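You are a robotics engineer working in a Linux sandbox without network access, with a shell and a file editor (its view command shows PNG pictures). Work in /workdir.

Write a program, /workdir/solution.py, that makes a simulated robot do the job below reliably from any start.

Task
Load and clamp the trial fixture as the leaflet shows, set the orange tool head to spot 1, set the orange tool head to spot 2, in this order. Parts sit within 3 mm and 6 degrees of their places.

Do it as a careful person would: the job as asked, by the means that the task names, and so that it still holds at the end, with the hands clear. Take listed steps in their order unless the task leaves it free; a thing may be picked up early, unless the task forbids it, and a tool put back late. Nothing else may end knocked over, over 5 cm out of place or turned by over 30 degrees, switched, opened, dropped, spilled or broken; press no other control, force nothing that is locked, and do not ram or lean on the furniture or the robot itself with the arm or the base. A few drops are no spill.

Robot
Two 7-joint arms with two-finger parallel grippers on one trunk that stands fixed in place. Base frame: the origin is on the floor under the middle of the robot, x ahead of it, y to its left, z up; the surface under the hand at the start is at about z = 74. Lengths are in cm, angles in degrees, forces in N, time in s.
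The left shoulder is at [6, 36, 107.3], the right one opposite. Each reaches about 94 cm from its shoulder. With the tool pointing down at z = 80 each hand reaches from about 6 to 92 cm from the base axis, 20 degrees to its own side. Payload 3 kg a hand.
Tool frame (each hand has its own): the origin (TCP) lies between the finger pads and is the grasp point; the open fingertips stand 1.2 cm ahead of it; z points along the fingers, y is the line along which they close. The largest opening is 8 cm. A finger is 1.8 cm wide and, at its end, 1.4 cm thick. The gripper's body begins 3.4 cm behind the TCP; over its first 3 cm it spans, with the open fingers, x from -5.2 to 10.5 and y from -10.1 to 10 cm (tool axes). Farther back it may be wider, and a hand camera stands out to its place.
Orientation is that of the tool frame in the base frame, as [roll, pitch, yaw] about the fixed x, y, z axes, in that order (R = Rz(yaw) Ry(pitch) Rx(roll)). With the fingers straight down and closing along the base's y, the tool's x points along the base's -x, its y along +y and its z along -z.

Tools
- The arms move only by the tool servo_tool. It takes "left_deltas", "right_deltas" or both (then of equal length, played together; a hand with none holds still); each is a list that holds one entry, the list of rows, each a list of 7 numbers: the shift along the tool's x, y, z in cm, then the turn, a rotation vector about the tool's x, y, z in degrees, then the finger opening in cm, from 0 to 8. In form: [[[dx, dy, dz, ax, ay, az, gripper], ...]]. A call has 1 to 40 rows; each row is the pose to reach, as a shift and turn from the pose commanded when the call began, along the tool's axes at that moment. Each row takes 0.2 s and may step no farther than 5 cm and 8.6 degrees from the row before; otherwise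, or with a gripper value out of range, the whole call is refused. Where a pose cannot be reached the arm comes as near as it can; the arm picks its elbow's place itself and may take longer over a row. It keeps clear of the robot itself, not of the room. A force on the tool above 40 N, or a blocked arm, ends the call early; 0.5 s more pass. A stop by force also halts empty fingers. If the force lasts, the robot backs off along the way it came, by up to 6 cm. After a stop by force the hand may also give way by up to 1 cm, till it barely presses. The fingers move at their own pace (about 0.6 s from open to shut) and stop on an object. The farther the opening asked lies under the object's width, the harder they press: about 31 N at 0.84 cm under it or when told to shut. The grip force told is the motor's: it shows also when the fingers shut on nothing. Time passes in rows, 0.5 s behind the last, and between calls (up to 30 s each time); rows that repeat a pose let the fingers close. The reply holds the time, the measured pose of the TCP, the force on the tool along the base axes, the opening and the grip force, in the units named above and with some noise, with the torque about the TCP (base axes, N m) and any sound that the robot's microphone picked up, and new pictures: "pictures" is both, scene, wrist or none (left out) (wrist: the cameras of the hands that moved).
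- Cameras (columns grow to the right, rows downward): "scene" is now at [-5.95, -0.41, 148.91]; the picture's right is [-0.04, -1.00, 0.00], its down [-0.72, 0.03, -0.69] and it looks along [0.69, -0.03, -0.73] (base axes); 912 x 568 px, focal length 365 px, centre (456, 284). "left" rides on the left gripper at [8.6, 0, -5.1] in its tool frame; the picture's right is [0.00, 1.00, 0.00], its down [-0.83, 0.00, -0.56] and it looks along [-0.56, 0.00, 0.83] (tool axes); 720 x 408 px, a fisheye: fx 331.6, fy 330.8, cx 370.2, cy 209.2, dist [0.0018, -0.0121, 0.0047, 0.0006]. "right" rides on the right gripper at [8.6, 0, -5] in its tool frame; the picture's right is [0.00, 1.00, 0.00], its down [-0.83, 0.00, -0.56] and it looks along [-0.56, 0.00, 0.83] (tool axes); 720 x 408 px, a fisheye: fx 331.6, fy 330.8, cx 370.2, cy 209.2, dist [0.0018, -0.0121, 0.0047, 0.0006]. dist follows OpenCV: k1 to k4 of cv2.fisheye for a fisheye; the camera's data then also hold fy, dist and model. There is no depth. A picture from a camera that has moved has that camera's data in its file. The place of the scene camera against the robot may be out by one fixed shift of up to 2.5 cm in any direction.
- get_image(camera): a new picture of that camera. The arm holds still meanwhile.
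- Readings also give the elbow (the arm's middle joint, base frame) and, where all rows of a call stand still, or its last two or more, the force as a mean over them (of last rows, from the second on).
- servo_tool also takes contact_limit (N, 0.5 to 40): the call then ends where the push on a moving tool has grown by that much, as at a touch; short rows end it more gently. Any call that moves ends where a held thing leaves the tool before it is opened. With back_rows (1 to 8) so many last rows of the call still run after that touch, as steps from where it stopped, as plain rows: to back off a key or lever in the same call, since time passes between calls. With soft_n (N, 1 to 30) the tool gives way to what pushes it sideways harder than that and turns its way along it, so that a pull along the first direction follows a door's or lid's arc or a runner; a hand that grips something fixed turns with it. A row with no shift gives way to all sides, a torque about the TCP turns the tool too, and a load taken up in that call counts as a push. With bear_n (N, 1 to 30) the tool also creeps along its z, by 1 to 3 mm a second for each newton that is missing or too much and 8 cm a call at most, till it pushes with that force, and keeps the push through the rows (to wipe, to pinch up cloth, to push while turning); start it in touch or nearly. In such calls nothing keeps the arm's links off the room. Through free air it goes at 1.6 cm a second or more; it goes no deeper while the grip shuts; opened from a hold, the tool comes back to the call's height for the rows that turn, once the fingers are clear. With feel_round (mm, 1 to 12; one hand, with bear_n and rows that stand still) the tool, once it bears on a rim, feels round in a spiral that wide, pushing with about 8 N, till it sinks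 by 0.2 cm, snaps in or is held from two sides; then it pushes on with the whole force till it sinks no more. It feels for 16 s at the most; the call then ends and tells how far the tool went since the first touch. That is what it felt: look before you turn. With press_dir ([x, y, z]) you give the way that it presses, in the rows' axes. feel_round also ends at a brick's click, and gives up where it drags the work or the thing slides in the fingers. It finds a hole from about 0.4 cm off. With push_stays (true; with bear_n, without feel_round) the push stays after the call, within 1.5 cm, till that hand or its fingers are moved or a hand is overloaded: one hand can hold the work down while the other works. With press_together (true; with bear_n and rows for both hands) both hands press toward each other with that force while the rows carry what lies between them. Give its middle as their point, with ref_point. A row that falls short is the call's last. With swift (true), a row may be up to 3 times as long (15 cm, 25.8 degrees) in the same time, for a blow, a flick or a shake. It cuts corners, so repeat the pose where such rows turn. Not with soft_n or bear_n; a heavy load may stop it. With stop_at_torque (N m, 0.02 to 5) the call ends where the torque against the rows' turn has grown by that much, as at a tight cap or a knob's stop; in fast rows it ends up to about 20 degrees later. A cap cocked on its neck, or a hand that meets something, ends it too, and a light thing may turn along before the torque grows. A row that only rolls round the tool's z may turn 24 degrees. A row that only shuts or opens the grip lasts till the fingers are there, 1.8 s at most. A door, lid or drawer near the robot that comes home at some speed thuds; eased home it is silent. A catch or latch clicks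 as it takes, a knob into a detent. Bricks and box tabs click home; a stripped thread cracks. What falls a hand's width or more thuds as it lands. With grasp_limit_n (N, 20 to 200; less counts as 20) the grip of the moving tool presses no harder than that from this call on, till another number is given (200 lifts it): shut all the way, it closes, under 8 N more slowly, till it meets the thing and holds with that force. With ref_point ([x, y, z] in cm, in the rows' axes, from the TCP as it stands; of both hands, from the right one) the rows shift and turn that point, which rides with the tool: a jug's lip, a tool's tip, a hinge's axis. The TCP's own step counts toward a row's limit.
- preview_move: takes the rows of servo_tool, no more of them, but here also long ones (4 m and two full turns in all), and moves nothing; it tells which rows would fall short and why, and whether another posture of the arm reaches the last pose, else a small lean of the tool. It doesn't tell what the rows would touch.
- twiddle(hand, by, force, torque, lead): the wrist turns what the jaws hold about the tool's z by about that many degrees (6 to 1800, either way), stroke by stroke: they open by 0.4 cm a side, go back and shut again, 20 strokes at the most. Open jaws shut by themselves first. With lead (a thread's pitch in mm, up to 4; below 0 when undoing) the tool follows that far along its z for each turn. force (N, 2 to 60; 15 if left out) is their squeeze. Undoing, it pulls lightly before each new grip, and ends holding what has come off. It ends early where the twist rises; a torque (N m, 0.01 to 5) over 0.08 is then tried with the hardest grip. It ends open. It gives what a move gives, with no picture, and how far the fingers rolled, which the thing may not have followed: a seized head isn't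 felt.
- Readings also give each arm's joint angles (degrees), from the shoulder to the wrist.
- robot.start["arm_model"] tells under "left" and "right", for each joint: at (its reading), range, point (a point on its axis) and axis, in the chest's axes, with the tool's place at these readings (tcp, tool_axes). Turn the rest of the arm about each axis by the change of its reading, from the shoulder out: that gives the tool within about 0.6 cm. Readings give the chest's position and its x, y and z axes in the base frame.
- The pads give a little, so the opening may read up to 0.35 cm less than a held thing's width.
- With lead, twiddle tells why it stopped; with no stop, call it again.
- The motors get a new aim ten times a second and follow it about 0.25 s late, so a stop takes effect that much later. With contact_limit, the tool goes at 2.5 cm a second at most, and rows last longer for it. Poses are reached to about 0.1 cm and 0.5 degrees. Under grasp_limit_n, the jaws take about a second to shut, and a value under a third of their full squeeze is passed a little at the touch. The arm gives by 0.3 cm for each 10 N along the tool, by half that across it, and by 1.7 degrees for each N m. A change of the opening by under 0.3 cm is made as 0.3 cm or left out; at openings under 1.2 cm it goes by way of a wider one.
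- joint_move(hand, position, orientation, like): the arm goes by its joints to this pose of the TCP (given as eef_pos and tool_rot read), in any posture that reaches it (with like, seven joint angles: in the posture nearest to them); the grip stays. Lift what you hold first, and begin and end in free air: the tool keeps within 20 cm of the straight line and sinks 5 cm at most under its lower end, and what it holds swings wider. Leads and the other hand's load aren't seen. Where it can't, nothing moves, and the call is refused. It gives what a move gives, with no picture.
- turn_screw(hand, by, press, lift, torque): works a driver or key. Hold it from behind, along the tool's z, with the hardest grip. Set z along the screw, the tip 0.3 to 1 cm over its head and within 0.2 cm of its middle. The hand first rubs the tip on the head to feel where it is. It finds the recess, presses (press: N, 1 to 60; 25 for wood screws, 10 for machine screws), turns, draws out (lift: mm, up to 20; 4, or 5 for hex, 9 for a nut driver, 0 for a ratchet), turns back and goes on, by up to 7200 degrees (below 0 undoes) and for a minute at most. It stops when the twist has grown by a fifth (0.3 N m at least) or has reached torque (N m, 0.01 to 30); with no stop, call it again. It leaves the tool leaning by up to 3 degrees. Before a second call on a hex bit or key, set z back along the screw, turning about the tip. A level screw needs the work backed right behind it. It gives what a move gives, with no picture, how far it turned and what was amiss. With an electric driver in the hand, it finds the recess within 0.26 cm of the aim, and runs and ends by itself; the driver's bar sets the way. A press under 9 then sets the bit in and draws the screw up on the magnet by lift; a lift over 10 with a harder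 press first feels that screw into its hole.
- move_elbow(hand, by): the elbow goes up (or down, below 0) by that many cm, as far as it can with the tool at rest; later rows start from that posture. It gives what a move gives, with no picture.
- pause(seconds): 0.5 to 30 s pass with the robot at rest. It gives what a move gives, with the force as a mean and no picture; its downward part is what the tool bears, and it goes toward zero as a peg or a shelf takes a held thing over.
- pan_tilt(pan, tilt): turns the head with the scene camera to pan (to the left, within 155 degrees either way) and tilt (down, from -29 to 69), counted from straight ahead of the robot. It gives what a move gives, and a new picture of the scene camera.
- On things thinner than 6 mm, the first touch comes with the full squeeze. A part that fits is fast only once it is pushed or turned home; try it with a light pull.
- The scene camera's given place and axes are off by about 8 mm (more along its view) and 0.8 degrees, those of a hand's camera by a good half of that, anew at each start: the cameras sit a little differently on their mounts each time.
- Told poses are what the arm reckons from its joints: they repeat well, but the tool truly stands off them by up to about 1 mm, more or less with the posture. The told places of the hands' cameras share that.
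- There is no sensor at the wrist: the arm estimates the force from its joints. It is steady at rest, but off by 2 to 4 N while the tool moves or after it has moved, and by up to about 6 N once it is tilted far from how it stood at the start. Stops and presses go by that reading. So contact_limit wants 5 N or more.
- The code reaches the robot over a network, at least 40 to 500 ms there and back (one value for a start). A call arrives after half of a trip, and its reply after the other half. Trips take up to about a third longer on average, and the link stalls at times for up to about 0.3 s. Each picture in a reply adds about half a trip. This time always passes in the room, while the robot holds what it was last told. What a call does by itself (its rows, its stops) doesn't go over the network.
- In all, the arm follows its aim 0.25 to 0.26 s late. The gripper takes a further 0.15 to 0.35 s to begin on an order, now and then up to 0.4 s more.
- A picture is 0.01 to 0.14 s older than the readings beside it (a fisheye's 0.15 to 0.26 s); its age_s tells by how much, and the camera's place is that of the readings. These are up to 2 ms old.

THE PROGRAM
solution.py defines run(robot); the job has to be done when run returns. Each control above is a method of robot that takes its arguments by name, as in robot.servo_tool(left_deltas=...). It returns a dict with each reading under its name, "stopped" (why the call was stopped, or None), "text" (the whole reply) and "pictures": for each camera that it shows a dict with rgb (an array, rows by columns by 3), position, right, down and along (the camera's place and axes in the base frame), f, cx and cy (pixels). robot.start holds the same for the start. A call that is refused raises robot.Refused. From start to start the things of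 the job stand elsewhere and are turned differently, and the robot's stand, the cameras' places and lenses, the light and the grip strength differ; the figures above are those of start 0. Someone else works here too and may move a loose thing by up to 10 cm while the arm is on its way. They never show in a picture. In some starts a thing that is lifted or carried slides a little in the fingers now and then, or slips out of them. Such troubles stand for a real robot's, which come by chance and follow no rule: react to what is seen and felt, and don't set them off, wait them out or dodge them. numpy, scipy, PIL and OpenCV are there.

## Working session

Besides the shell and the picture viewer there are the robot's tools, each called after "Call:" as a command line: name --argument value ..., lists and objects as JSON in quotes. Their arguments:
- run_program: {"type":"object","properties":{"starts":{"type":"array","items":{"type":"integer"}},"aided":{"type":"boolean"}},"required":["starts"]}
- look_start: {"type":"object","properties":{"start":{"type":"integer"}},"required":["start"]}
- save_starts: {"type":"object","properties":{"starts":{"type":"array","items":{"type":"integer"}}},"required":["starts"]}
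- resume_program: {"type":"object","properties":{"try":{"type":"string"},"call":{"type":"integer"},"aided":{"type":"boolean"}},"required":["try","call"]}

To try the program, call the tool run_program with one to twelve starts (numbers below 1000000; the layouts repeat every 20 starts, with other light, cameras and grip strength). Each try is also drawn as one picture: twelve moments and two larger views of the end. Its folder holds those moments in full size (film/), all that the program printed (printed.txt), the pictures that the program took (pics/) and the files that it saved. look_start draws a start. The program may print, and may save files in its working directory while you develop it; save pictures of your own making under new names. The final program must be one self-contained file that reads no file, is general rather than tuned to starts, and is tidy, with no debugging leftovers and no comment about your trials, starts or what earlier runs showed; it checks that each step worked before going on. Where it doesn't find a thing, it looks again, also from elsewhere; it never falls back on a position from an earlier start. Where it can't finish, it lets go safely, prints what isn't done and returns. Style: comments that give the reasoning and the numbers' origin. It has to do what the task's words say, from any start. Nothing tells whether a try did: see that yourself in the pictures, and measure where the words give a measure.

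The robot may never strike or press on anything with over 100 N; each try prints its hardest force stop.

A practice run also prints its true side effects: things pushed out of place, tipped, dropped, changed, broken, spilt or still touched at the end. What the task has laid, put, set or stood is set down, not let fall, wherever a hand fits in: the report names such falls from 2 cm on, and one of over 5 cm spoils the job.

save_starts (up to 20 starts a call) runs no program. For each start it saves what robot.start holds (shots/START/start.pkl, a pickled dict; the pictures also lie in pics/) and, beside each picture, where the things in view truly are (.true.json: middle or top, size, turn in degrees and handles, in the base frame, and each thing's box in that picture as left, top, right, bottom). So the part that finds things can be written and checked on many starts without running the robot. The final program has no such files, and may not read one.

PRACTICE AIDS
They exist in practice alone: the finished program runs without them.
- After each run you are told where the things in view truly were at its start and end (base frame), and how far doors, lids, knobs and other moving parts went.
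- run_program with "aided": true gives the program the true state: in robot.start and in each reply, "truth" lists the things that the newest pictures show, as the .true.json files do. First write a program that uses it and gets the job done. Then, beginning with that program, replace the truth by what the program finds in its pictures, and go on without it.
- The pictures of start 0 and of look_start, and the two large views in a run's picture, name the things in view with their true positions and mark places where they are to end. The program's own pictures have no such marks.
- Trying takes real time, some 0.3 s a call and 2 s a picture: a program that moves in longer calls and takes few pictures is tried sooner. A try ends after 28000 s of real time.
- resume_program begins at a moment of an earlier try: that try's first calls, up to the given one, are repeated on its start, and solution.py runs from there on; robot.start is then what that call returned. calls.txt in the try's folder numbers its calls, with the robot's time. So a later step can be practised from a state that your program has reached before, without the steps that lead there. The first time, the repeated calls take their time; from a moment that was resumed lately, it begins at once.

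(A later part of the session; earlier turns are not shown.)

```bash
            raise Failed("it is out of reach")
        return min(able, key=lambda hand: max(map(hand.strain, path)))

    def take_hold(self, hand, pose, width):
        """Come down on a handle of this width and grip it."""
        self.approach(hand, raised(pose, 4), width + 2)
        if hand.lower(pose, 0.5) < 0.5:
            hand.set_fingers(0)
        if abs(hand.width - width) > 0.4:
            self.let_go(hand, width)
            raise Failed("the fingers missed the handle")

    def let_go(self, hand, width):
        hand.set_fingers(width + 2)
        hand.move(raised(hand.pose, 6), step=2)

    def shut_clamp(self, y):
        """Pinch the red grip 6.8 cm from the pivot and swing it up, a little past its catch."""
        # The grip swivels between the pads, so the hand need only follow a part of the turn.
        arc = [tool(*apply(self.lever(y, angle), [0, 0, 6.8]), yaw_of(self.origin), 25 - 0.3 * angle)
               for angle in np.linspace(self.clamps[y], -2, 20)]
        hand = self.hand_for(arc[::6])
        self.take_hold(hand, arc[0], 1.6)
        hand.servo(arc + arc[-1:])
        self.let_go(hand, 1.6)
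        self.clamps[y] = 0
        views = [self.look(hand, self.lever(y, 0)[:3, 3], 22, -50 * hand.side, 5)]
        scores = {angle: agreement(LEVER, self.lever(y, angle), views, self.things(LEVER))
                  for angle in range(0, 90, 2)}
        self.clamps[y] = max(scores, key=scores.get)
        dbg('clamp', self.clamps[y], np.array(list(scores.values()))[:8])
        if self.clamps[y] > 2:
            raise Failed("the clamp is not shut")

    def set_head(self, y):
        """Slide the tool head by its knob into the detent of a spot, and leave it there."""
        start, end = (self.origin @ tool(KNOB[0], at, KNOB[1]) for at in (self.head, y))
        hand = self.hand_for([start, end])
        self.take_hold(hand, start, 2.2)
        hand.servo(hand.line(hand.pose, end, 1.0) + [end] * 2)
        self.head = apply(inv(self.origin), hand.pose[:3, 3])[1]
        self.let_go(hand, 2.2)
        view = self.look(hand, apply(self.origin, [2, self.head, 8]), 26, yaw_of(self.origin), -5)
        origin = self.fixture_in(view, self.origin @ frame(y=y))
        pose = refine(TOOL_HEAD, origin @ frame(y=self.head), [view],
                      [0.01, 0.5, 0.01, 0.01, 0.01, 0.01], self.things(TOOL_HEAD), about=origin,
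                      reaches=(8, 5, 3, 2, 1.2))
        dbg('head', self.head, apply(inv(origin), pose[:3, 3])[1], agreement(TOOL_HEAD, pose, [view]))
        self.head = apply(inv(origin), pose[:3, 3])[1]
        if abs(self.head - y) > 0.25:
            raise Failed(f"the tool head stands {abs(self.head - y):.1f} cm off the spot")

    def withdraw(self):
        """Set down whatever is still held, and take the hands clear."""
        for hand in self.hands:
            if hand.holds():
                self.set_aside(hand)
            hand.part = None
            if hand.opening == 0:
                self.let_go(hand, min(hand.width, 6))
        self.park(*self.hands)


def attempt(robot, name, step, *arguments):
    """Try a step several times: parts get moved, slide and slip. Returns whether it worked."""
    for _ in range(6):
        try:
            step(*arguments)
            return True
        except (Failed, robot.Refused) as setback:
            print(f"{name}: {setback}")
    return False


def run(robot):
    job = Job(robot)
    steps = [("find the fixture and the parts", job.prepare)]
    for kind in (PINS, MEMBERS, BRACKETS, NUTS):
        steps += [(f"load {kind.name} {number}", job.load, kind, seat)
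                  for number, seat in enumerate(kind.seats, 1)]
    steps += [(f"shut clamp {number}", job.shut_clamp, y) for number, y in enumerate(SPOTS, 1)]
    steps += [(f"set the tool head to spot {number}", job.set_head, y)
              for number, y in enumerate(SPOTS, 1)]
    while steps and attempt(robot, *steps[0]):
        del steps[0]
    attempt(robot, "take the hands clear", job.withdraw)
    print("Not done: " + ", ".join(step[0] for step in steps) if steps else "The job is done.")
EOF
cat > t12.py <<'EOF'
from dev import *
def report(job,t):
    for p in job.loose:
        k=[k for k in SH if SH[k] is p.shape]
        if k: e=min((untwist(inv(g)@p.pose) for g in t[k[0]]),key=lambda e:norm(e[:3])); m=360/len(p.kind.turns); print(k[0],round(norm(e[:2]),2),round(e[2],2),round((e[5]+m/2)%m-m/2,1),end=' | ')
        else: print('leaflet',untwist(inv(t['F'])@p.pose)[[0,1,5]],end=' | ')
    print()
if len(sys.argv)<2: dbg=lambda *a:None if a[0]=='match' else print(*a)
for run in RUNS7:
    R=records(run)
    class Rb: start=R[0][2]
    job=Job(Rb); Q={h:[r for n,kw,r in R if kw.get('pictures') and h+'_deltas' in kw] for h in('left','right')}
    for q in Q.values(): del q[2]
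    def look(hand,*a):
        hand.read(Q[hand.name].pop(0)); return View(hand.reply["pictures"][hand.name], hand.pose @ hand.eye, fingers(hand.pose, hand.width))
    job.look=look; t0=time.time(); job.prepare(); print(run,round(time.time()-t0,1),len(job.loose)); report(job,truth(start_of(run)))
EOF
python t12.py
```

```text
  . calib left [52.02 22.08 74.03 -0.   -0.    0.23] [  9.22   0.42  -5.03 -26.66 -26.59  87.87] [-0.02 -0.03  0.  ] 0.73
  . calib right [52.06 22.   74.04 -0.   -0.    0.03] [  8.94   0.32  -5.32 -26.98 -26.44  86.75] [ 0.05 -0.02 -0.01] 0.69
  . match leaflet [ 79.94  31.57  74.06  -0.    -0.   -15.25] 0.65 3
  . match parts board [ 45.37 -14.99  74.     0.    -0.     6.54] 0.59 3
  . match cross member [50.91 -0.37 73.93 -0.   -0.   88.81] 0.82 3
  . match seat bracket [39.13 49.71 73.97  0.   -0.   41.51] 0.78 3
  . match seat bracket [  37.75   13.92   73.98   -0.     -0.   -146.85] 0.74 3
  . match weld nut [ 39.75 -18.65  76.56  -0.    -0.    22.93] 0.61 3
  . match weld nut [ 39.05 -12.7   76.54   0.    -0.     6.67] 0.59 3
  . match weld nut [ 45.71 -17.98  76.56  -0.    -0.    57.36] 0.62 3
  . match weld nut [ 45.02 -12.02  76.57  -0.    -0.    41.27] 0.59 3
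  . match locating pin [52.15 13.13 75.62 -0.    0.   -0.  ] 0.5 3
  . match locating pin [50.74 11.17 77.94 -0.   -0.   -0.  ] 0.17 3
  . match locating pin [45.62  7.27 74.    0.    0.    0.  ] 0.31 3
  . match locating pin [52.   17.82 75.64 -0.    0.    0.  ] 0.36 3
  . match locating pin [57.59  7.29 74.   -0.    0.   -0.  ] 0.25 3
  . match locating pin [61.65 10.4  75.63 -0.   -0.   -0.  ] 0.23 3
  . match locating pin [45.91  7.15 74.    0.    0.   -0.  ] 0.29 3
  . match locating pin [47.91 15.4  75.64 -0.   -0.   -0.  ] 0.25 1
  . match locating pin [57.7   7.44 74.    0.   -0.    0.  ] 0.26 3
  . match locating pin [62.12 10.38 75.64 -0.   -0.   -0.  ] 0.19 3
  . match locating pin [38.5  13.18 74.   -0.    0.   -0.  ] 0.18 3
  . match locating pin [61.67 13.38 75.64  0.    0.   -0.  ] 0.21 3
  . match locating pin [41.54  6.   74.01 -0.    0.   -0.  ] 0.66 3
  . match locating pin [62.55 24.23 74.01  0.   -0.   -0.  ] 0.19 3
  . match locating pin [61.71 20.19 75.63  0.    0.   -0.  ] 0.18 3
  . match locating pin [52.06 26.   75.64 -0.   -0.   -0.  ] 0.44 3
  . match locating pin [37.4  13.68 74.    0.    0.   -0.  ] 0.2 3
  . match locating pin [66.93 27.26 77.54 -0.    0.    0.  ] 0.19 3
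  . match locating pin [78.92  8.75 74.    0.   -0.    0.  ] 0.17 3
  . match locating pin [ 51.78 -11.44  74.    -0.    -0.     0.  ] 0.21 3
  . match locating pin [51.98 31.01 75.64 -0.    0.    0.  ] 0.51 3
  . match locating pin [51.   33.04 77.94  0.   -0.    0.  ] 0.18 3
  . match locating pin [ 44.88 -12.07  74.01   0.     0.    -0.  ] 0.52 3
  . match locating pin [ 45.02 -12.09  75.69   0.    -0.     0.  ] 0.27 3
  . match locating pin [36.04 -9.31 74.01  0.    0.   -0.  ] 0.55 3
007_start2 14.2 11
leaflet [ 27.94   9.57 -15.25] | board 0.07 -0.0 -0.5 | cross 0.04 -0.07 -0.2 | bracket 0.05 -0.03 0.5 | bracket 0.01 -0.02 0.1 | nut 0.07 -0.04 -1.1 | nut 0.05 -0.06 -0.3 | nut 0.14 -0.04 -0.6 | nut 0.03 -0.03 0.3 | pin 0.04 0.01 -0.0 | pin 0.05 0.01 -0.0 | 
  . calib left [61.96 12.   74.01  0.   -0.   -0.27] [  8.57   0.09  -5.28 -26.71 -26.5   87.06] [ 0.03 -0.02 -0.01] 0.72
  . calib right [61.95 11.97 73.9  -0.   -0.   -0.06] [  8.1   -0.37  -4.19 -27.04 -26.34  86.73] [-0.06 -0.02  0.12] 0.74
  . match leaflet [ 83.09   7.39  73.93   0.    -0.   -16.57] 0.69 3
  . match parts board [ 61.85 -29.33  73.92  -0.    -0.   -13.21] 0.58 3
  . match cross member [ 57.09 -12.15  73.9   -0.     0.    97.19] 0.82 3
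  . match seat bracket [ 46.95  36.52  73.99  -0.    -0.   -11.42] 0.76 3
  . match seat bracket [ 47.55  22.37  73.95  -0.    -0.   -14.38] 0.73 3
  . match weld nut [ 55.33 -30.91  76.47  -0.    -0.     4.04] 0.59 3
  . match weld nut [ 56.69 -25.08  76.47  -0.    -0.   -12.98] 0.62 3
  . match weld nut [ 61.16 -32.29  76.47  -0.    -0.    39.23] 0.59 3
  . match weld nut [ 62.53 -26.45  76.47  -0.     0.    20.76] 0.6 3
  . match locating pin [62.05  3.13 75.51  0.   -0.    0.  ] 0.43 3
  . match locating pin [55.51 -2.68 74.   -0.    0.    0.  ] 0.32 3
  . match locating pin [56.01 -3.04 75.5   0.    0.   -0.  ] 0.24 3
  . match locating pin [62.05  7.76 75.48 -0.   -0.   -0.  ] 0.44 3
  . match locating pin [67.32 -2.83 74.   -0.    0.    0.  ] 0.3 3
  . match locating pin [71.5   0.36 75.49  0.   -0.    0.  ] 0.22 3
  . match locating pin [55.98 -2.69 74.    0.    0.   -0.  ] 0.21 3
  . match locating pin [55.35  7.02 74.    0.   -0.   -0.  ] 0.24 2
  . match locating pin [54.92  7.03 75.5   0.   -0.   -0.  ] 0.35 1
  . match locating pin [67.46 -2.76 74.    0.   -0.    0.  ] 0.31 3
  . match locating pin [71.48  0.06 75.5  -0.   -0.   -0.  ] 0.18 3
  . match locating pin [71.55  8.87 75.51  0.   -0.    0.  ] 0.2 3
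  . match locating pin [61.91 15.98 75.51 -0.    0.   -0.  ] 0.4 3
  . match locating pin [45.58  7.78 73.99 -0.    0.   -0.  ] 0.57 3
007_start4 8.6 11
leaflet [ 21.09  -4.61 -16.57] | board 0.09 -0.08 -0.2 | cross 0.12 -0.1 0.2 | bracket 0.01 -0.01 0.6 | bracket 0.06 -0.05 -0.4 | nut 0.07 -0.13 0.0 | nut 0.12 -0.13 0.0 | nut 0.05 -0.13 1.2 | nut 0.09 -0.13 -0.2 | pin 9.35 1.5 -0.0 | pin 0.02 -0.01 -0.0 | 
  . calib left [66.98 16.9  73.95 -0.    0.   -0.44] [  8.42   0.18  -4.74 -27.48 -26.93  87.03] [-0.01 -0.01  0.1 ] 0.67
  . calib right [66.98 17.   74.02 -0.    0.    0.04] [  9.01  -0.06  -5.53 -26.72 -26.25  87.08] [ 0.05 -0.05  0.02] 0.69
  . match leaflet [93.94 26.17 74.02 -0.    0.   -2.02] 0.68 3
  . match parts board [ 77.99 -23.4   74.01   0.     0.    11.57] 0.59 3
  . match cross member [67.99 -5.69 73.95 -0.   -0.   90.24] 0.77 3
  . match seat bracket [52.63 46.54 73.96 -0.    0.   78.58] 0.66 3
  . match seat bracket [ 53.3   26.76  73.93   0.    -0.   103.1 ] 0.67 3
  . match weld nut [ 72.67 -27.53  76.6    0.     0.    29.54] 0.62 3
  . match weld nut [ 71.48 -21.68  76.59   0.     0.    10.92] 0.6 3
  . match weld nut [ 78.57 -26.33  76.6    0.     0.    63.73] 0.58 3
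  . match weld nut [ 77.36 -20.47  76.6    0.     0.    47.03] 0.59 3
  . match locating pin [67.03  8.09 75.62  0.    0.    0.  ] 0.41 3
  . match locating pin [60.52  2.35 74.    0.    0.   -0.  ] 0.3 3
  . match locating pin [67.1  12.99 75.62  0.   -0.   -0.  ] 0.31 3
  . match locating pin [72.18  2.25 74.    0.    0.   -0.  ] 0.35 3
  . match locating pin [76.56  5.39 75.63 -0.    0.   -0.  ] 0.2 3
  . match locating pin [60.57  2.42 74.01  0.    0.   -0.  ] 0.26 3
  . match locating pin [60.36 12.26 74.   -0.   -0.    0.  ] 0.52 1
  . match locating pin [59.91 12.25 75.62 -0.   -0.    0.  ] 0.42 1
  . match locating pin [72.27  2.29 74.01  0.   -0.   -0.  ] 0.32 3
  . match locating pin [58.16  5.21 73.99 -0.    0.   -0.  ] 0.42 3
007_start6 8.4 11
leaflet [26.94  9.17 -2.02] | board 0.01 0.01 -0.4 | cross 0.02 -0.05 0.2 | bracket 0.06 -0.04 -0.4 | bracket 0.01 -0.07 -0.9 | nut 0.08 0.0 0.5 | nut 0.03 -0.01 -1.1 | nut 0.08 0.0 0.7 | nut 0.05 0.0 1.0 | pin 7.26 1.62 0.0 | pin 0.04 -0.01 -0.0 | 
  . calib left [62.03 12.   74.09 -0.   -0.   -0.42] [  7.91   0.02  -4.42 -27.08 -26.63  87.44] [ 0.04 -0.02  0.02] 0.68
  . calib right [61.98 12.01 73.99  0.   -0.   -0.1 ] [  8.65   0.01  -5.55 -27.18 -26.79  86.91] [ 0.04 -0.02  0.02] 0.7
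  . match leaflet [84.84 -7.01 74.    0.    0.    4.73] 0.56 3
  . match parts board [ 61.05 -25.71  73.99   0.     0.    -0.95] 0.59 3
  . match cross member [64.28 -9.66 73.95  0.   -0.   97.04] 0.67 3
  . match seat bracket [45.78 29.42 74.    0.   -0.   16.33] 0.71 3
  . match seat bracket [53.75 49.08 73.96  0.   -0.   63.73] 0.76 3
  . match weld nut [ 55.   -28.62  76.56   0.     0.    17.08] 0.64 3
  . match weld nut [ 55.09 -22.63  76.56   0.     0.    -0.23] 0.67 3
  . match weld nut [ 61.   -28.72  76.56   0.     0.    49.72] 0.66 3
  . match weld nut [ 61.09 -22.72  76.55   0.     0.    34.02] 0.65 3
  . match locating pin [62.08  3.1  75.59  0.   -0.   -0.  ] 0.48 3
  . match locating pin [67.45 -2.85 74.01 -0.   -0.   -0.  ] 0.3 3
  . match locating pin [71.58  0.36 75.59  0.   -0.   -0.  ] 0.22 3
  . match locating pin [55.64 -2.74 73.99  0.   -0.   -0.  ] 0.37 3
  . match locating pin [55.91 -3.11 75.6   0.    0.    0.  ] 0.17 3
  . match locating pin [62.08  8.02 75.58 -0.   -0.   -0.  ] 0.46 3
  . match locating pin [67.4  -2.84 74.01 -0.   -0.   -0.  ] 0.32 3
  . match locating pin [55.96 -2.91 74.01 -0.   -0.   -0.  ] 0.27 3
  . match locating pin [55.33  7.2  74.   -0.   -0.    0.  ] 0.47 1
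  . match locating pin [71.58  0.34 75.58  0.   -0.   -0.  ] 0.26 3
  . match locating pin [61.94 16.12 75.59  0.    0.   -0.  ] 0.36 3
  . match locating pin [45.61  5.22 73.98  0.    0.    0.  ] 0.44 3
  . match locating pin [ 61.41 -22.71  74.    -0.     0.    -0.  ] 0.28 3
  . match locating pin [ 61.06 -22.72  75.69   0.    -0.     0.  ] 0.35 3
  . match locating pin [61.99 20.96 75.6  -0.    0.   -0.  ] 0.44 3
  . match locating pin [ 54.88 -22.81  74.01   0.    -0.     0.  ] 0.32 3
  . match locating pin [ 55.08 -22.6   75.69  -0.    -0.     0.  ] 0.32 3
  . match locating pin [ 55.84 -22.91  76.59  -0.     0.    -0.  ] 0.18 3
  . match locating pin [ 60.96 -29.01  74.01   0.     0.    -0.  ] 0.34 3
  . match locating pin [ 60.98 -28.68  75.68   0.    -0.     0.  ] 0.32 3
  . match locating pin [ 54.73 -28.91  74.01   0.     0.     0.  ] 0.31 3
  . match locating pin [ 54.91 -28.43  75.68   0.     0.     0.  ] 0.29 3
  . match locating pin [72.64 32.22 74.    0.    0.   -0.  ] 0.18 3
  . match locating pin [ 53.35 -28.53  74.     0.    -0.     0.  ] 0.17 3
  . match locating pin [56.02 39.82 74.01 -0.   -0.   -0.  ] 0.18 3
  . match locating pin [67.16 39.45 74.   -0.   -0.   -0.  ] 0.24 3
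  . match locating pin [ 46.86 -37.23  73.99  -0.    -0.     0.  ] 0.45 3
007_start8 13.5 11
leaflet [ 22.84 -19.01   4.73] | board 0.05 -0.01 0.0 | cross 0.12 -0.05 0.0 | bracket 0.04 0.0 0.3 | bracket 0.07 -0.04 -0.3 | nut 0.02 -0.04 1.1 | nut 0.03 -0.04 0.8 | nut 0.02 -0.04 -0.3 | nut 0.02 -0.05 1.0 | pin 0.09 -0.02 0.0 | pin 0.08 -0.01 0.0 | 
  . calib left [57.04  1.98 74.13  0.    0.   -0.36] [  8.67   0.09  -5.55 -27.57 -26.52  87.38] [ 0.04 -0.01 -0.1 ] 0.7
  . calib right [57.03  1.95 73.93 -0.    0.   -0.3 ] [  8.42   0.04  -4.57 -27.32 -26.53  86.98] [-0.01 -0.04  0.12] 0.71
  . match leaflet [84.04  0.16 73.92  0.    0.   16.56] 0.7 3
  . match parts board [ 51.4  -34.26  73.98   0.     0.     3.38] 0.59 3
  . match cross member [ 57.01 -21.42  73.96  -0.    -0.    83.31] 0.82 3
  . match seat bracket [ 42.03   0.98  73.98   0.    -0.   -85.11] 0.78 3
  . match seat bracket [ 43.67  11.    73.95   0.    -0.   -30.3 ] 0.75 3
  . match weld nut [ 45.59 -37.61  76.55   0.     0.    21.85] 0.61 3
  . match weld nut [ 45.25 -31.64  76.54   0.     0.     3.78] 0.61 3
  . match weld nut [ 51.59 -37.26  76.54   0.     0.    54.79] 0.62 3
  . match weld nut [ 51.22 -31.28  76.54   0.     0.    39.34] 0.63 3
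  . match locating pin [57.1  -6.93 75.54  0.   -0.   -0.  ] 0.46 3
  . match locating pin [ 50.61 -12.75  74.     0.     0.     0.  ] 0.38 3
  . match locating pin [57.09 -2.09 75.52  0.   -0.   -0.  ] 0.43 3
  . match locating pin [ 62.5  -12.81  74.02   0.    -0.    -0.  ] 0.3 3
  . match locating pin [66.59 -9.68 75.53 -0.   -0.    0.  ] 0.17 3
  . match locating pin [ 51.04 -12.92  74.01   0.    -0.     0.  ] 0.24 3
  . match locating pin [50.29 -2.76 74.   -0.   -0.    0.  ] 0.41 1
  . match locating pin [ 62.32 -12.9   73.99  -0.     0.    -0.  ] 0.37 3
  . match locating pin [ 66.67 -10.06  75.54   0.    -0.     0.  ] 0.21 3
  . match locating pin [66.64 -1.34 75.53  0.   -0.   -0.  ] 0.2 3
  . match locating pin [48.42 -2.49 74.    0.    0.    0.  ] 0.26 3
  . match locating pin [42.63  0.7  74.   -0.   -0.   -0.  ] 0.17 3
  . match locating pin [57.03  6.18 75.54 -0.    0.   -0.  ] 0.32 3
  . match locating pin [ 51.22 -31.41  74.     0.    -0.    -0.  ] 0.42 3
  . match locating pin [ 51.05 -31.29  75.68   0.    -0.    -0.  ] 0.24 3
  . match locating pin [ 45.28 -31.47  74.01   0.    -0.     0.  ] 0.36 3
  . match locating pin [ 45.22 -31.53  75.68  -0.    -0.    -0.  ] 0.24 3
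  . match locating pin [57.13 10.84 75.54 -0.    0.   -0.  ] 0.51 3
  . match locating pin [55.92 12.86 77.83 -0.    0.    0.  ] 0.2 3
  . match locating pin [ 51.28 -31.32  73.99   0.    -0.    -0.  ] 0.46 3
  . match locating pin [ 51.02 -31.26  75.69   0.    -0.    -0.  ] 0.25 3
  . match locating pin [50.57 10.39 73.99 -0.   -0.    0.  ] 0.21 3
  . match locating pin [ 45.15 -31.71  74.02   0.    -0.    -0.  ] 0.45 3
  . match locating pin [ 45.3  -31.64  75.69  -0.     0.    -0.  ] 0.26 3
  . match locating pin [ 51.4  -37.46  74.01   0.    -0.     0.  ] 0.46 3
  . match locating pin [ 51.25 -37.12  75.68   0.     0.    -0.  ] 0.28 3
  . match locating pin [66.84 23.55 75.54 -0.    0.    0.  ] 0.18 3
  . match locating pin [ 45.38 -37.75  74.     0.    -0.     0.  ] 0.4 3
  . match locating pin [ 45.52 -37.46  75.69   0.     0.     0.  ] 0.28 3
  . match locating pin [ 47.31 -48.33  74.    -0.     0.     0.  ] 0.48 3
  . match locating pin [51.19 29.71 74.01 -0.   -0.   -0.  ] 0.18 3
  . match locating pin [65.77 24.83 74.    0.   -0.   -0.  ] 0.26 3
  . match locating pin [ 47.31 -48.32  73.99  -0.     0.     0.  ] 0.47 3
  . match locating pin [50.89 29.65 74.02 -0.   -0.   -0.  ] 0.34 3
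  . match locating pin [62.56 29.76 74.01 -0.   -0.    0.  ] 0.26 3
  . match locating pin [61.35 32.4  78.93  0.   -0.   -0.  ] 0.2 3
  . match locating pin [67.86 28.79 77.44  0.   -0.    0.  ] 0.36 3
  . match locating pin [66.85 29.15 78.94 -0.   -0.    0.  ] 0.24 2
  . match locating pin [91.92 37.86 74.    0.    0.    0.  ] 0.24 1
  . match locating pin [23.79 44.36 74.    0.   -0.    0.  ] 0.19 2
  . match locating pin [23.76 44.56 74.    0.    0.   -0.  ] 0.19 1
  . match locating pin [ 59.32 -76.94  74.    -0.     0.     0.  ] 0.31 1
007_start11 19.5 11
leaflet [27.04 -1.84 16.56] | board 0.12 -0.02 -0.6 | cross 0.15 -0.04 -0.7 | bracket 0.04 -0.02 -0.1 | bracket 0.11 -0.05 -0.3 | nut 0.11 -0.05 0.8 | nut 0.06 -0.06 -0.2 | nut 0.12 -0.06 -0.2 | nut 0.11 -0.06 1.3 | pin 0.19 -0.0 0.0 | pin 30.98 0.0 0.0 | 
  . calib left [66.99  6.95 74.05  0.    0.    0.03] [  9.14   0.23  -5.7  -27.01 -26.89  86.9 ] [ 0.03 -0.01  0.01] 0.71
  . calib right [66.98  7.1  73.98  0.    0.   -0.01] [  9.52  -0.31  -5.6  -26.83 -27.32  86.89] [ 0.03 -0.05  0.05] 0.68
  . match leaflet [93.91 10.63 74.01  0.    0.   -5.07] 0.75 3
  . match parts board [ 64.99 -30.38  73.98   0.     0.     0.03] 0.54 3
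  . match cross member [ 72.9  -17.94  73.93  -0.    -0.    96.09] 0.76 3
  . match seat bracket [51.22 10.73 73.99  0.   -0.   71.91] 0.71 3
  . match seat bracket [  58.71   46.96   73.97   -0.     -0.   -154.47] 0.73 3
  . match weld nut [ 58.98 -33.38  76.55   0.     0.    16.45] 0.57 3
  . match weld nut [ 58.98 -27.39  76.55   0.     0.    -1.19] 0.6 3
  . match weld nut [ 64.99 -33.39  76.54   0.     0.    50.97] 0.62 3
  . match weld nut [ 64.98 -27.37  76.53   0.     0.    34.3 ] 0.6 3
  . match locating pin [67.12 -1.88 75.58  0.   -0.    0.  ] 0.39 3
  . match locating pin [60.63 -7.73 74.01 -0.    0.    0.  ] 0.29 3
  . match locating pin [67.09  2.98 75.57  0.   -0.   -0.  ] 0.39 3
  . match locating pin [72.4  -7.71 74.    0.   -0.   -0.  ] 0.31 3
  . match locating pin [76.61 -4.53 75.59  0.   -0.   -0.  ] 0.26 3
  . match locating pin [60.71 -7.47 74.    0.    0.    0.  ] 0.19 3
  . match locating pin [60.37  2.4  74.   -0.   -0.    0.  ] 0.41 1
  . match locating pin [59.98  2.12 75.58  0.   -0.   -0.  ] 0.27 1
  . match locating pin [72.58 -7.57 74.01  0.   -0.    0.  ] 0.21 3
  . match locating pin [76.62 -4.56 75.58  0.   -0.    0.  ] 0.22 3
  . match locating pin [66.93 11.21 75.59 -0.    0.    0.  ] 0.35 3
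  . match locating pin [59.55 11.7  75.58  0.    0.    0.  ] 0.48 1
007_start14 10.2 11
leaflet [26.91  3.63 -5.07] | board 0.13 -0.02 0.0 | cross 0.19 -0.07 0.1 | bracket 0.04 -0.01 -0.1 | bracket 0.07 -0.03 -0.5 | nut 0.12 -0.05 -0.6 | nut 0.11 -0.05 -1.2 | nut 0.11 -0.06 -0.0 | nut 0.13 -0.07 0.3 | pin 37.8 1.58 -0.0 | pin 45.68 1.58 0.0 | 
```

```bash
cd /workdir && wc src/*.py && cat src/a_geom.py src/b_models.py
```

```text
  176   932  7313 src/a_geom.py
  156  1173  8312 src/b_models.py
  287  1866 14682 src/c_vision.py
  135   854  6974 src/d_hand.py
  286  1888 15916 src/e_cell.py
  290  1651 14749 src/f_job.py
 1330  8364 67946 total
"""Load and clamp the trial fixture, then set its tool head to spot 1 and to spot 2.

The leaflet's order: two locating pins (cone up) into the end blocks, the cross member (open
side up) over the pins, two seat brackets (upright at the back) over the studs, four weld nuts
over the studs, both toggle clamps shut.

Every thing is modelled as a few convex solids. The same models serve to find a thing (their
edges are fitted to the pictures) and to keep the hands clear of it. The fits leave about half a
millimetre of play, far less than the cameras' mounting errors, so the hand cameras are first
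calibrated on the fixture, and each part is aimed from one picture that shows both the held part
and its place. Lengths are in cm, angles in degrees, forces in N; poses are 4 x 4 matrices.
"""
import itertools

import cv2
import numpy as np
from scipy.spatial import ConvexHull
from scipy.spatial.transform import Rotation

TABLE_Z = 74.0  # the bench top, as the task gives it


class Failed(Exception):
    """A step did not work; the message says which."""


# --------------------------------------------------------------------------------- geometry

def frame(x=0.0, y=0.0, z=0.0, yaw=0.0, pitch=0.0, roll=0.0):
    pose = np.eye(4)
    pose[:3, :3] = Rotation.from_euler("xyz", [roll, pitch, yaw], degrees=True).as_matrix()
    pose[:3, 3] = x, y, z
    return pose


def twist(delta):
    """The pose given by a shift and a rotation vector."""
    pose = np.eye(4)
    pose[:3, :3] = cv2.Rodrigues(np.radians(np.asarray(delta[3:6], float)))[0]
    pose[:3, 3] = delta[:3]
    return pose


def untwist(pose):
    return np.r_[pose[:3, 3], Rotation.from_matrix(pose[:3, :3]).as_rotvec(degrees=True)]


inv = np.linalg.inv
norm = np.linalg.norm


def apply(pose, points):
    return np.asarray(points, float) @ pose[:3, :3].T + pose[:3, 3]


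def raised(pose, height):
    return frame(z=height) @ pose


def yaw_of(pose):
    """The heading of a pose, read from its y axis, which stays level when a thing pitches."""
    return np.degrees(np.arctan2(-pose[0, 1], pose[1, 1]))


def gap(a, b):
    """Distance and angle between two poses."""
    delta = untwist(inv(a) @ b)
    return norm(delta[:3]), norm(delta[3:])


def box(xs, ys, zs):
    return np.array(list(itertools.product(xs, ys, zs)), float)


def circle(x, y, z, radius, sides=24, phase=0.0):
    angle = np.radians(phase + np.arange(sides) * 360 / sides)
    return np.c_[x + radius * np.cos(angle), y + radius * np.sin(angle), np.full(sides, z)]


def lathe(x, y, profile, sides=24, phase=0.0):
    """A round solid about a vertical axis, from (height, radius) pairs."""
    return np.vstack([circle(x, y, z, radius, sides, phase) for z, radius in profile])


class Shape:
    """A union of convex solids, with closed lines (holes, paint) marked on their faces.

    A mark runs anticlockwise as seen from outside. Each row of `edges` is a short piece of an
    edge: its middle, its extent, and the normals of the two faces that meet there.
    """

    def __init__(self, solids, marks=(), spacing=0.3):
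        edges, planes = [], []

        def sample(a, b, left, right):
            count = max(1, round(norm(b - a) / spacing))
            for k in range(count):
                edges.append(np.r_[a + (b - a) * (k + 0.5) / count, (b - a) / count, left, right])

        for corners in solids:
            hull = ConvexHull(corners)
            planes.append(np.unique(hull.equations.round(5) + 0.0, axis=0))
            normals = hull.equations[:, :3]
            for i, neighbours in enumerate(hull.neighbors):
                for j in neighbours:
                    if j > i and normals[i] @ normals[j] < 0.9999:
                        a, b = np.intersect1d(hull.simplices[i], hull.simplices[j])
                        sample(corners[a], corners[b], normals[i], normals[j])
        solid_edges = len(edges)
        for line in marks:
            normal = np.cross(line[1] - line[0], line[2] - line[1])
            for a, b in zip(line, np.roll(line, -1, 0)):
                sample(a, b, normal / norm(normal), normal / norm(normal))
        self.solids = solids
        self.edges = np.array(edges)
        self.marked = np.arange(len(edges)) >= solid_edges
        # Faces that meet at under 32 degrees stand for a curved surface: only its outline shows.
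        self.smooth = ((self.edges[:, 6:9] * self.edges[:, 9:]).sum(1) > 0.85) & ~self.marked
        self.planes = np.vstack(planes)
        self.first_plane = np.cumsum([0] + [len(p) for p in planes[:-1]])
        self.corners = np.vstack(solids)
        self.low, self.high = self.corners.min(0), self.corners.max(0)
        self.middle = (self.low + self.high) / 2

    def distance(self, points):
        """How far points lie outside the shape (a little too short off its corners)."""
        beyond = points @ self.planes[:, :3].T + self.planes[:, 3]
        return np.maximum.reduceat(beyond, self.first_plane, axis=1).min(1)

    def hides(self, eye, points):
        """Whether the line from each point to the eye passes through the shape."""
        if ((np.minimum(eye, points.min(0)) > self.high)
                | (np.maximum(eye, points.max(0)) < self.low)).any():
            return np.zeros(len(points), bool)
        # Solids shrink by 0.3 mm here, so that they do not hide what lies on their own faces.
        start = points @ self.planes[:, :3].T + self.planes[:, 3] + 0.03
        rate = (eye - points) @ self.planes[:, :3].T + 1e-9
        crossing = -start / rate
        enter = np.maximum.reduceat(np.where(rate < 0, crossing, 0), self.first_plane, axis=1)
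        leave = np.minimum.reduceat(np.where(rate > 0, crossing, 1), self.first_plane, axis=1)
        return (np.maximum(enter, 0) < np.minimum(leave, 1)).any(1)

    def skin(self, step):
        """Points about `step` apart all over the shape, for clearance checks."""
        points = []
        for corners in self.solids:
            for a, b, c in corners[ConvexHull(corners).simplices]:
                n = int(max(norm(b - a), norm(c - a), norm(c - b)) / step) + 1
                points += [a + (i * (b - a) + j * (c - a)) / n
                           for i in range(n + 1) for j in range(n + 1 - i)]
        points = np.vstack([self.corners, points])
        return points[np.unique((points / step).round(), axis=0, return_index=True)[1]]


class Thing:
    def __init__(self, shape, pose):
        self.shape, self.pose = shape, pose

    @property
    def middle(self):
        return apply(self.pose, self.shape.middle)


def clearance(points, poses, things, enough=3.0):
    """For each pose, how near the points come to the things or the bench (up to `enough`)."""
    points = np.array([apply(pose, points) for pose in poses])
    least = np.minimum(enough, points[..., 2] - TABLE_Z)
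    for thing in things:
        corners = apply(thing.pose, thing.shape.corners)
        near = np.ones(least.shape, bool)
        for axis, (low, high) in enumerate(zip(corners.min(0) - enough, corners.max(0) + enough)):
            near &= (points[..., axis] > low) & (points[..., axis] < high)
        if near.any():
            distance = thing.shape.distance(apply(inv(thing.pose), points[near]))
            least[near] = np.minimum(least[near], distance)
    return least.min(1)

# ----------------------------------------------------------------------------------- models
# Sizes are measured from calibrated pictures. The fixture's frame lies on the bench under the
# middle of the copper bar: x towards the rail, y to the left along the bar.

BORES = (12.8, -12.8)            # y of the pins' bores
SPOTS = (6.5, -6.5)              # y of spots 1 and 2, and of the brackets and clamps
STUDS = (8.9, 4.1, -4.1, -8.9)   # y of the studs
PARK = 25.5                      # y of the parked tool head
PLATE_TOP, BLOCK_TOP, BAR_TOP, STUD_TOP = 1.6, 3.6, 3.9, 6.1
CLAMP_PIVOT = (-5.9, 6.6)        # x and z
CLAMP_OPEN = 85.0                # the lever's angle from upright when open

FIXTURE = Shape(
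    [box((-8.0, 15.0), (-16.4, 29.4), (0, PLATE_TOP)),
     box((-2.15, 2.15), (-10.65, 10.65), (PLATE_TOP, BAR_TOP)),
     box((8.85, 11.15), (-12.45, 28.5), (PLATE_TOP, 3.5)),                        # rail
     box((14.0, 14.3), (-12.45, 28.5), (PLATE_TOP, 8.65))]                        # spot scale
    + [box((-2, 2), (y - 1.6, y + 1.6), (PLATE_TOP, BLOCK_TOP)) for y in BORES]
    + [lathe(0, y, [(BAR_TOP, 0.46), (5.5, 0.46), (STUD_TOP, 0.2)], 12) for y in STUDS]
    + [box((-7.4, -4.4), (y - 2.4, y + 2.4), (PLATE_TOP, 1.9)) for y in SPOTS]    # clamp feet
    + [box((-7.1, -4.7), (y + side * 0.75, y + side * 1.05), (1.9, 7.3))          # clamp cheeks
       for y in SPOTS for side in (-1, 1)]
    + [lathe(x, y, [(PLATE_TOP, 0.53), (2.4, 0.53)], 12)                          # screw heads
       for x in (-6.4, 5.4) for y in (-14.8, 27.8)],
    [circle(0, y, BLOCK_TOP, 0.515) for y in BORES]
    + [np.array([[14, y + 0.65, 5.85], [14, y, 4.5], [14, y - 0.65, 5.85]]) for y in SPOTS],
    spacing=0.4)

# A shut clamp's lever about its pivot: arm, spindle, rubber foot, handle bar and red grip.
LEVER = Shape([box((-0.5, 4.9), (-0.6, 0.6), (-0.45, 0.45)),
               lathe(4.4, 0, [(-1.5, 0.25), (1.1, 0.25)], 12),
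               lathe(4.4, 0, [(-2.0, 0.5), (-1.5, 0.5)], 12),
               box((-0.5, 0.5), (-0.4, 0.4), (0.45, 3.1)),
               lathe(0, 0, [(3.1, 0.8), (7.9, 0.8)], 16)], spacing=0.4)

# The tool head, with y = 0 at its middle: carriage, column, elbow, arm, head, tip and knob.
KNOB = (0.3, 17.4)  # x of the black knob, and the height at which it is held
TOOL_HEAD = Shape([box((7.6, 12.4), (-2.6, 2.6), (2.0, 5.0)),
                   lathe(10, 0, [(5.0, 2.1), (13.0, 2.1)], 16),
                   apply(frame(10, 0, 13.6, roll=90), lathe(0, 0, [(-2.2, 2.2), (2.2, 2.2)], 16)),
                   apply(frame(0, 0, 13.5, pitch=90), lathe(0, 0, [(1.8, 1.2), (8.5, 1.5)], 16)),
                   lathe(KNOB[0], 0, [(11.0, 1.8), (14.9, 1.8)], 16),
                   lathe(KNOB[0], 0, [(6.7, 0.3), (7.2, 0.6), (11.0, 0.6)], 12),
                   lathe(KNOB[0], 0, [(14.9, 1.1), (18.9, 1.1)], 16)], spacing=0.5)

# The loose parts, each with its origin under its middle as it stands in the fixture.
PIN = Shape([lathe(0, 0, [(0, 0.48), (1.8, 0.48)]),
             lathe(0, 0, [(1.8, 0.9), (2.1, 0.9)]),
             lathe(0, 0, [(2.1, 0.59), (3.6, 0.59), (4.3, 0.24)])], spacing=0.2)

CROSS_MEMBER = Shape([box((-2.65, 2.65), (-14.5, 14.5), (0, 0.2)),
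                      box((-2.8, -2.62), (-14.5, 14.5), (0, 1.7)),
                      box((2.62, 2.8), (-14.5, 14.5), (0, 1.7))],
                     [circle(0, y, 0.2, 0.58) for y in BORES + STUDS], spacing=0.5)

BRACKET = Shape([box((-2.1, 2.0), (-3.8, 3.8), (0, 0.25)),
                 np.vstack([box((1.97, 2.2), (-3.8, 3.8), (0, 2.4)),
                            box((1.97, 2.2), (-2.4, 2.4), (4.03,))])],
                [circle(0, y, 0.25, 0.53) for y in (-2.4, 2.4)]
                + [circle(0.3, 0, 0.25, radius) for radius in (0.445, 0.72)])

NUT_HEIGHT = 0.95
NUT = Shape([lathe(0, 0, [(0, 1.097), (NUT_HEIGHT, 1.097)], 6)],  # 1.9 across the flats, along y
            [circle(0, 0, NUT_HEIGHT, 0.5, 16)], spacing=0.2)

BOARD_TOP, RIB_TOP = 1.7, 2.6
BOARD = Shape([box((-10, 10), (-6.2, 6.2), (0, BOARD_TOP))]
              + [box((-8, 2), (y - 0.55, y + 0.55), (BOARD_TOP, RIB_TOP)) for y in (-3, 3)],
              [circle(6.5, y, BOARD_TOP, 0.53) for y in (-3, 3)], spacing=0.5)

# The leaflet's stand: a card that leans back by 30 degrees.
LEAFLET = Shape([apply(frame(pitch=30), box((0, 0.2), (-21, 21), (0, 30.6)))], spacing=1.0)

# One finger, from its pad outwards along y (tip, then the flared root), in the tool's axes.
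FINGER = Shape([box((-0.92, 0.92), (0, 1.4), (-0.55, 1.2)),
                np.vstack([box((-0.92, 0.92), (0.8, 1.6), (-0.45,)),
                           box((-1.1, 1.1), (1.2, 2.7), (-1.8, -3.6))])])

# The black pads of the wide open fingers as the hand's camera sees them.
PADS = Shape([box((-0.955, 0.955), (4.17 * side, 4.895 * side), (-0.47, 0.94))
              for side in (-1, 1)], spacing=0.15)

# The gripper's housing, the box on its back, the camera with its stalk, and the wrist.
PALM = Shape([np.vstack([box((-1.8, 1.8), (-9.3, 9.3), (-3.4,)),
                         box((-2.0, 2.0), (-10.1, 10.1), (-4.5,)),
                         box((-3.1, 3.1), (-10.1, 10.1), (-10.5,))]),
              box((-5.2, -2.7), (-1.7, 1.7), (-8.5, -4.4)),
              apply(frame(9.0, 0, -6.3, pitch=-34), box((-1.3, 1.3), (-1.3, 1.3), (-1.6, 1.3))),
              apply(frame(5.3, 0, -8.0, pitch=-22), box((-2.8, 2.8), (-0.6, 0.6), (-0.6, 0.6))),
              lathe(0, 0, [(-10.5, 5.0), (-28, 6.0)], 12)])

PALM_SKIN, FINGER_SKIN = PALM.skin(1.1), FINGER.skin(0.6)


def fingers(pose, width):
    return [Thing(FINGER, pose @ frame(yaw=yaw) @ frame(y=width / 2)) for yaw in (0, 180)]


def finger_points(width):
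    return np.vstack([apply(finger.pose, FINGER_SKIN) for finger in fingers(np.eye(4), width)])


def tool(x, y, z, yaw=0.0, tilt=0.0):
    """A tool pose. At yaw 0 the fingers close along y and the camera is on the robot's side.

    Tilt raises the camera, which looks straight down at 34 degrees.
    """
    return frame(x, y, z, yaw, tilt) @ np.diag([-1.0, 1.0, -1.0, 1.0])


def grasp(x, y, tips, yaw, tilt):
    """The tool pose whose fingertips come down to the height `tips`."""
    lean = np.radians(abs(tilt))
    return tool(x, y, tips + 1.2 * np.cos(lean) + 0.9 * np.sin(lean), yaw, tilt)


class Kind:
    """A kind of thing that lies loose on the bench.

    symmetry: how many turns about the vertical are alike (24 stands for round)
    proof: the agreement from which a match counts, midway between real ones and look-alikes
    seats: where such parts belong, in the fixture's frame
    grasps: the ways to hold it, as tool poses in its own frame
    widths: the fingers' opening on it, while taking it, and while letting go of it
    """

    def __init__(self, name, shape, symmetry, proof, seats=(), grasps=(), widths=(0, 0, 0)):
        self.name, self.shape, self.proof = name, shape, proof
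        self.turns = [frame(yaw=360 * k / symmetry) for k in range(symmetry)]
        self.round = symmetry == 24
        self.seats, self.grasps = seats, grasps
        self.width, self.taking, self.leaving = widths
        self.size = shape.high - shape.low
        self.skin = shape.skin(0.6) if seats else None


class Part(Thing):
    def __init__(self, kind, pose):
        super().__init__(kind.shape, pose)
        self.kind = kind


# A pin is held just above its collar, the cross member across its middle, a bracket by its
# upright and a nut by two flats. The tilted grasps keep the wide palm off the clamps.
PINS = Kind("locating pin", PIN, 24, 0.27, [frame(0, y, BLOCK_TOP - 1.8) for y in BORES],
            [grasp(0, 0, 2.4, 0, tilt) for tilt in (0, 18, 35)], (1.15, 2.8, 2.6))
MEMBERS = Kind("cross member", CROSS_MEMBER, 2, 0.45, [frame(z=4.0)],
               [grasp(0, 0, 0.25, 90, tilt) for tilt in (0, 18, 35)], (5.6, 7.2, 6.6))
BRACKETS = Kind("seat bracket", BRACKET, 1, 0.48, [frame(0, y, 4.2) for y in SPOTS],
                [grasp(2.08, y, 2.0, yaw, tilt) for y in (-2, -1, 0, 1, 2) for yaw in (-90, 90)
                 for tilt in (0, 18, 35, 50)], (0.25, 1.8, 1.3))
NUTS = Kind("weld nut", NUT, 6, 0.45, [frame(0, y, 4.45) for y in STUDS],
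            [grasp(0, 0, 0.1, 0, 0)], (1.9, 3.1, 2.6))
BOARDS = Kind("parts board", BOARD, 1, 0.42)
LEAFLETS = Kind("leaflet", LEAFLET, 1, 0.3)
```

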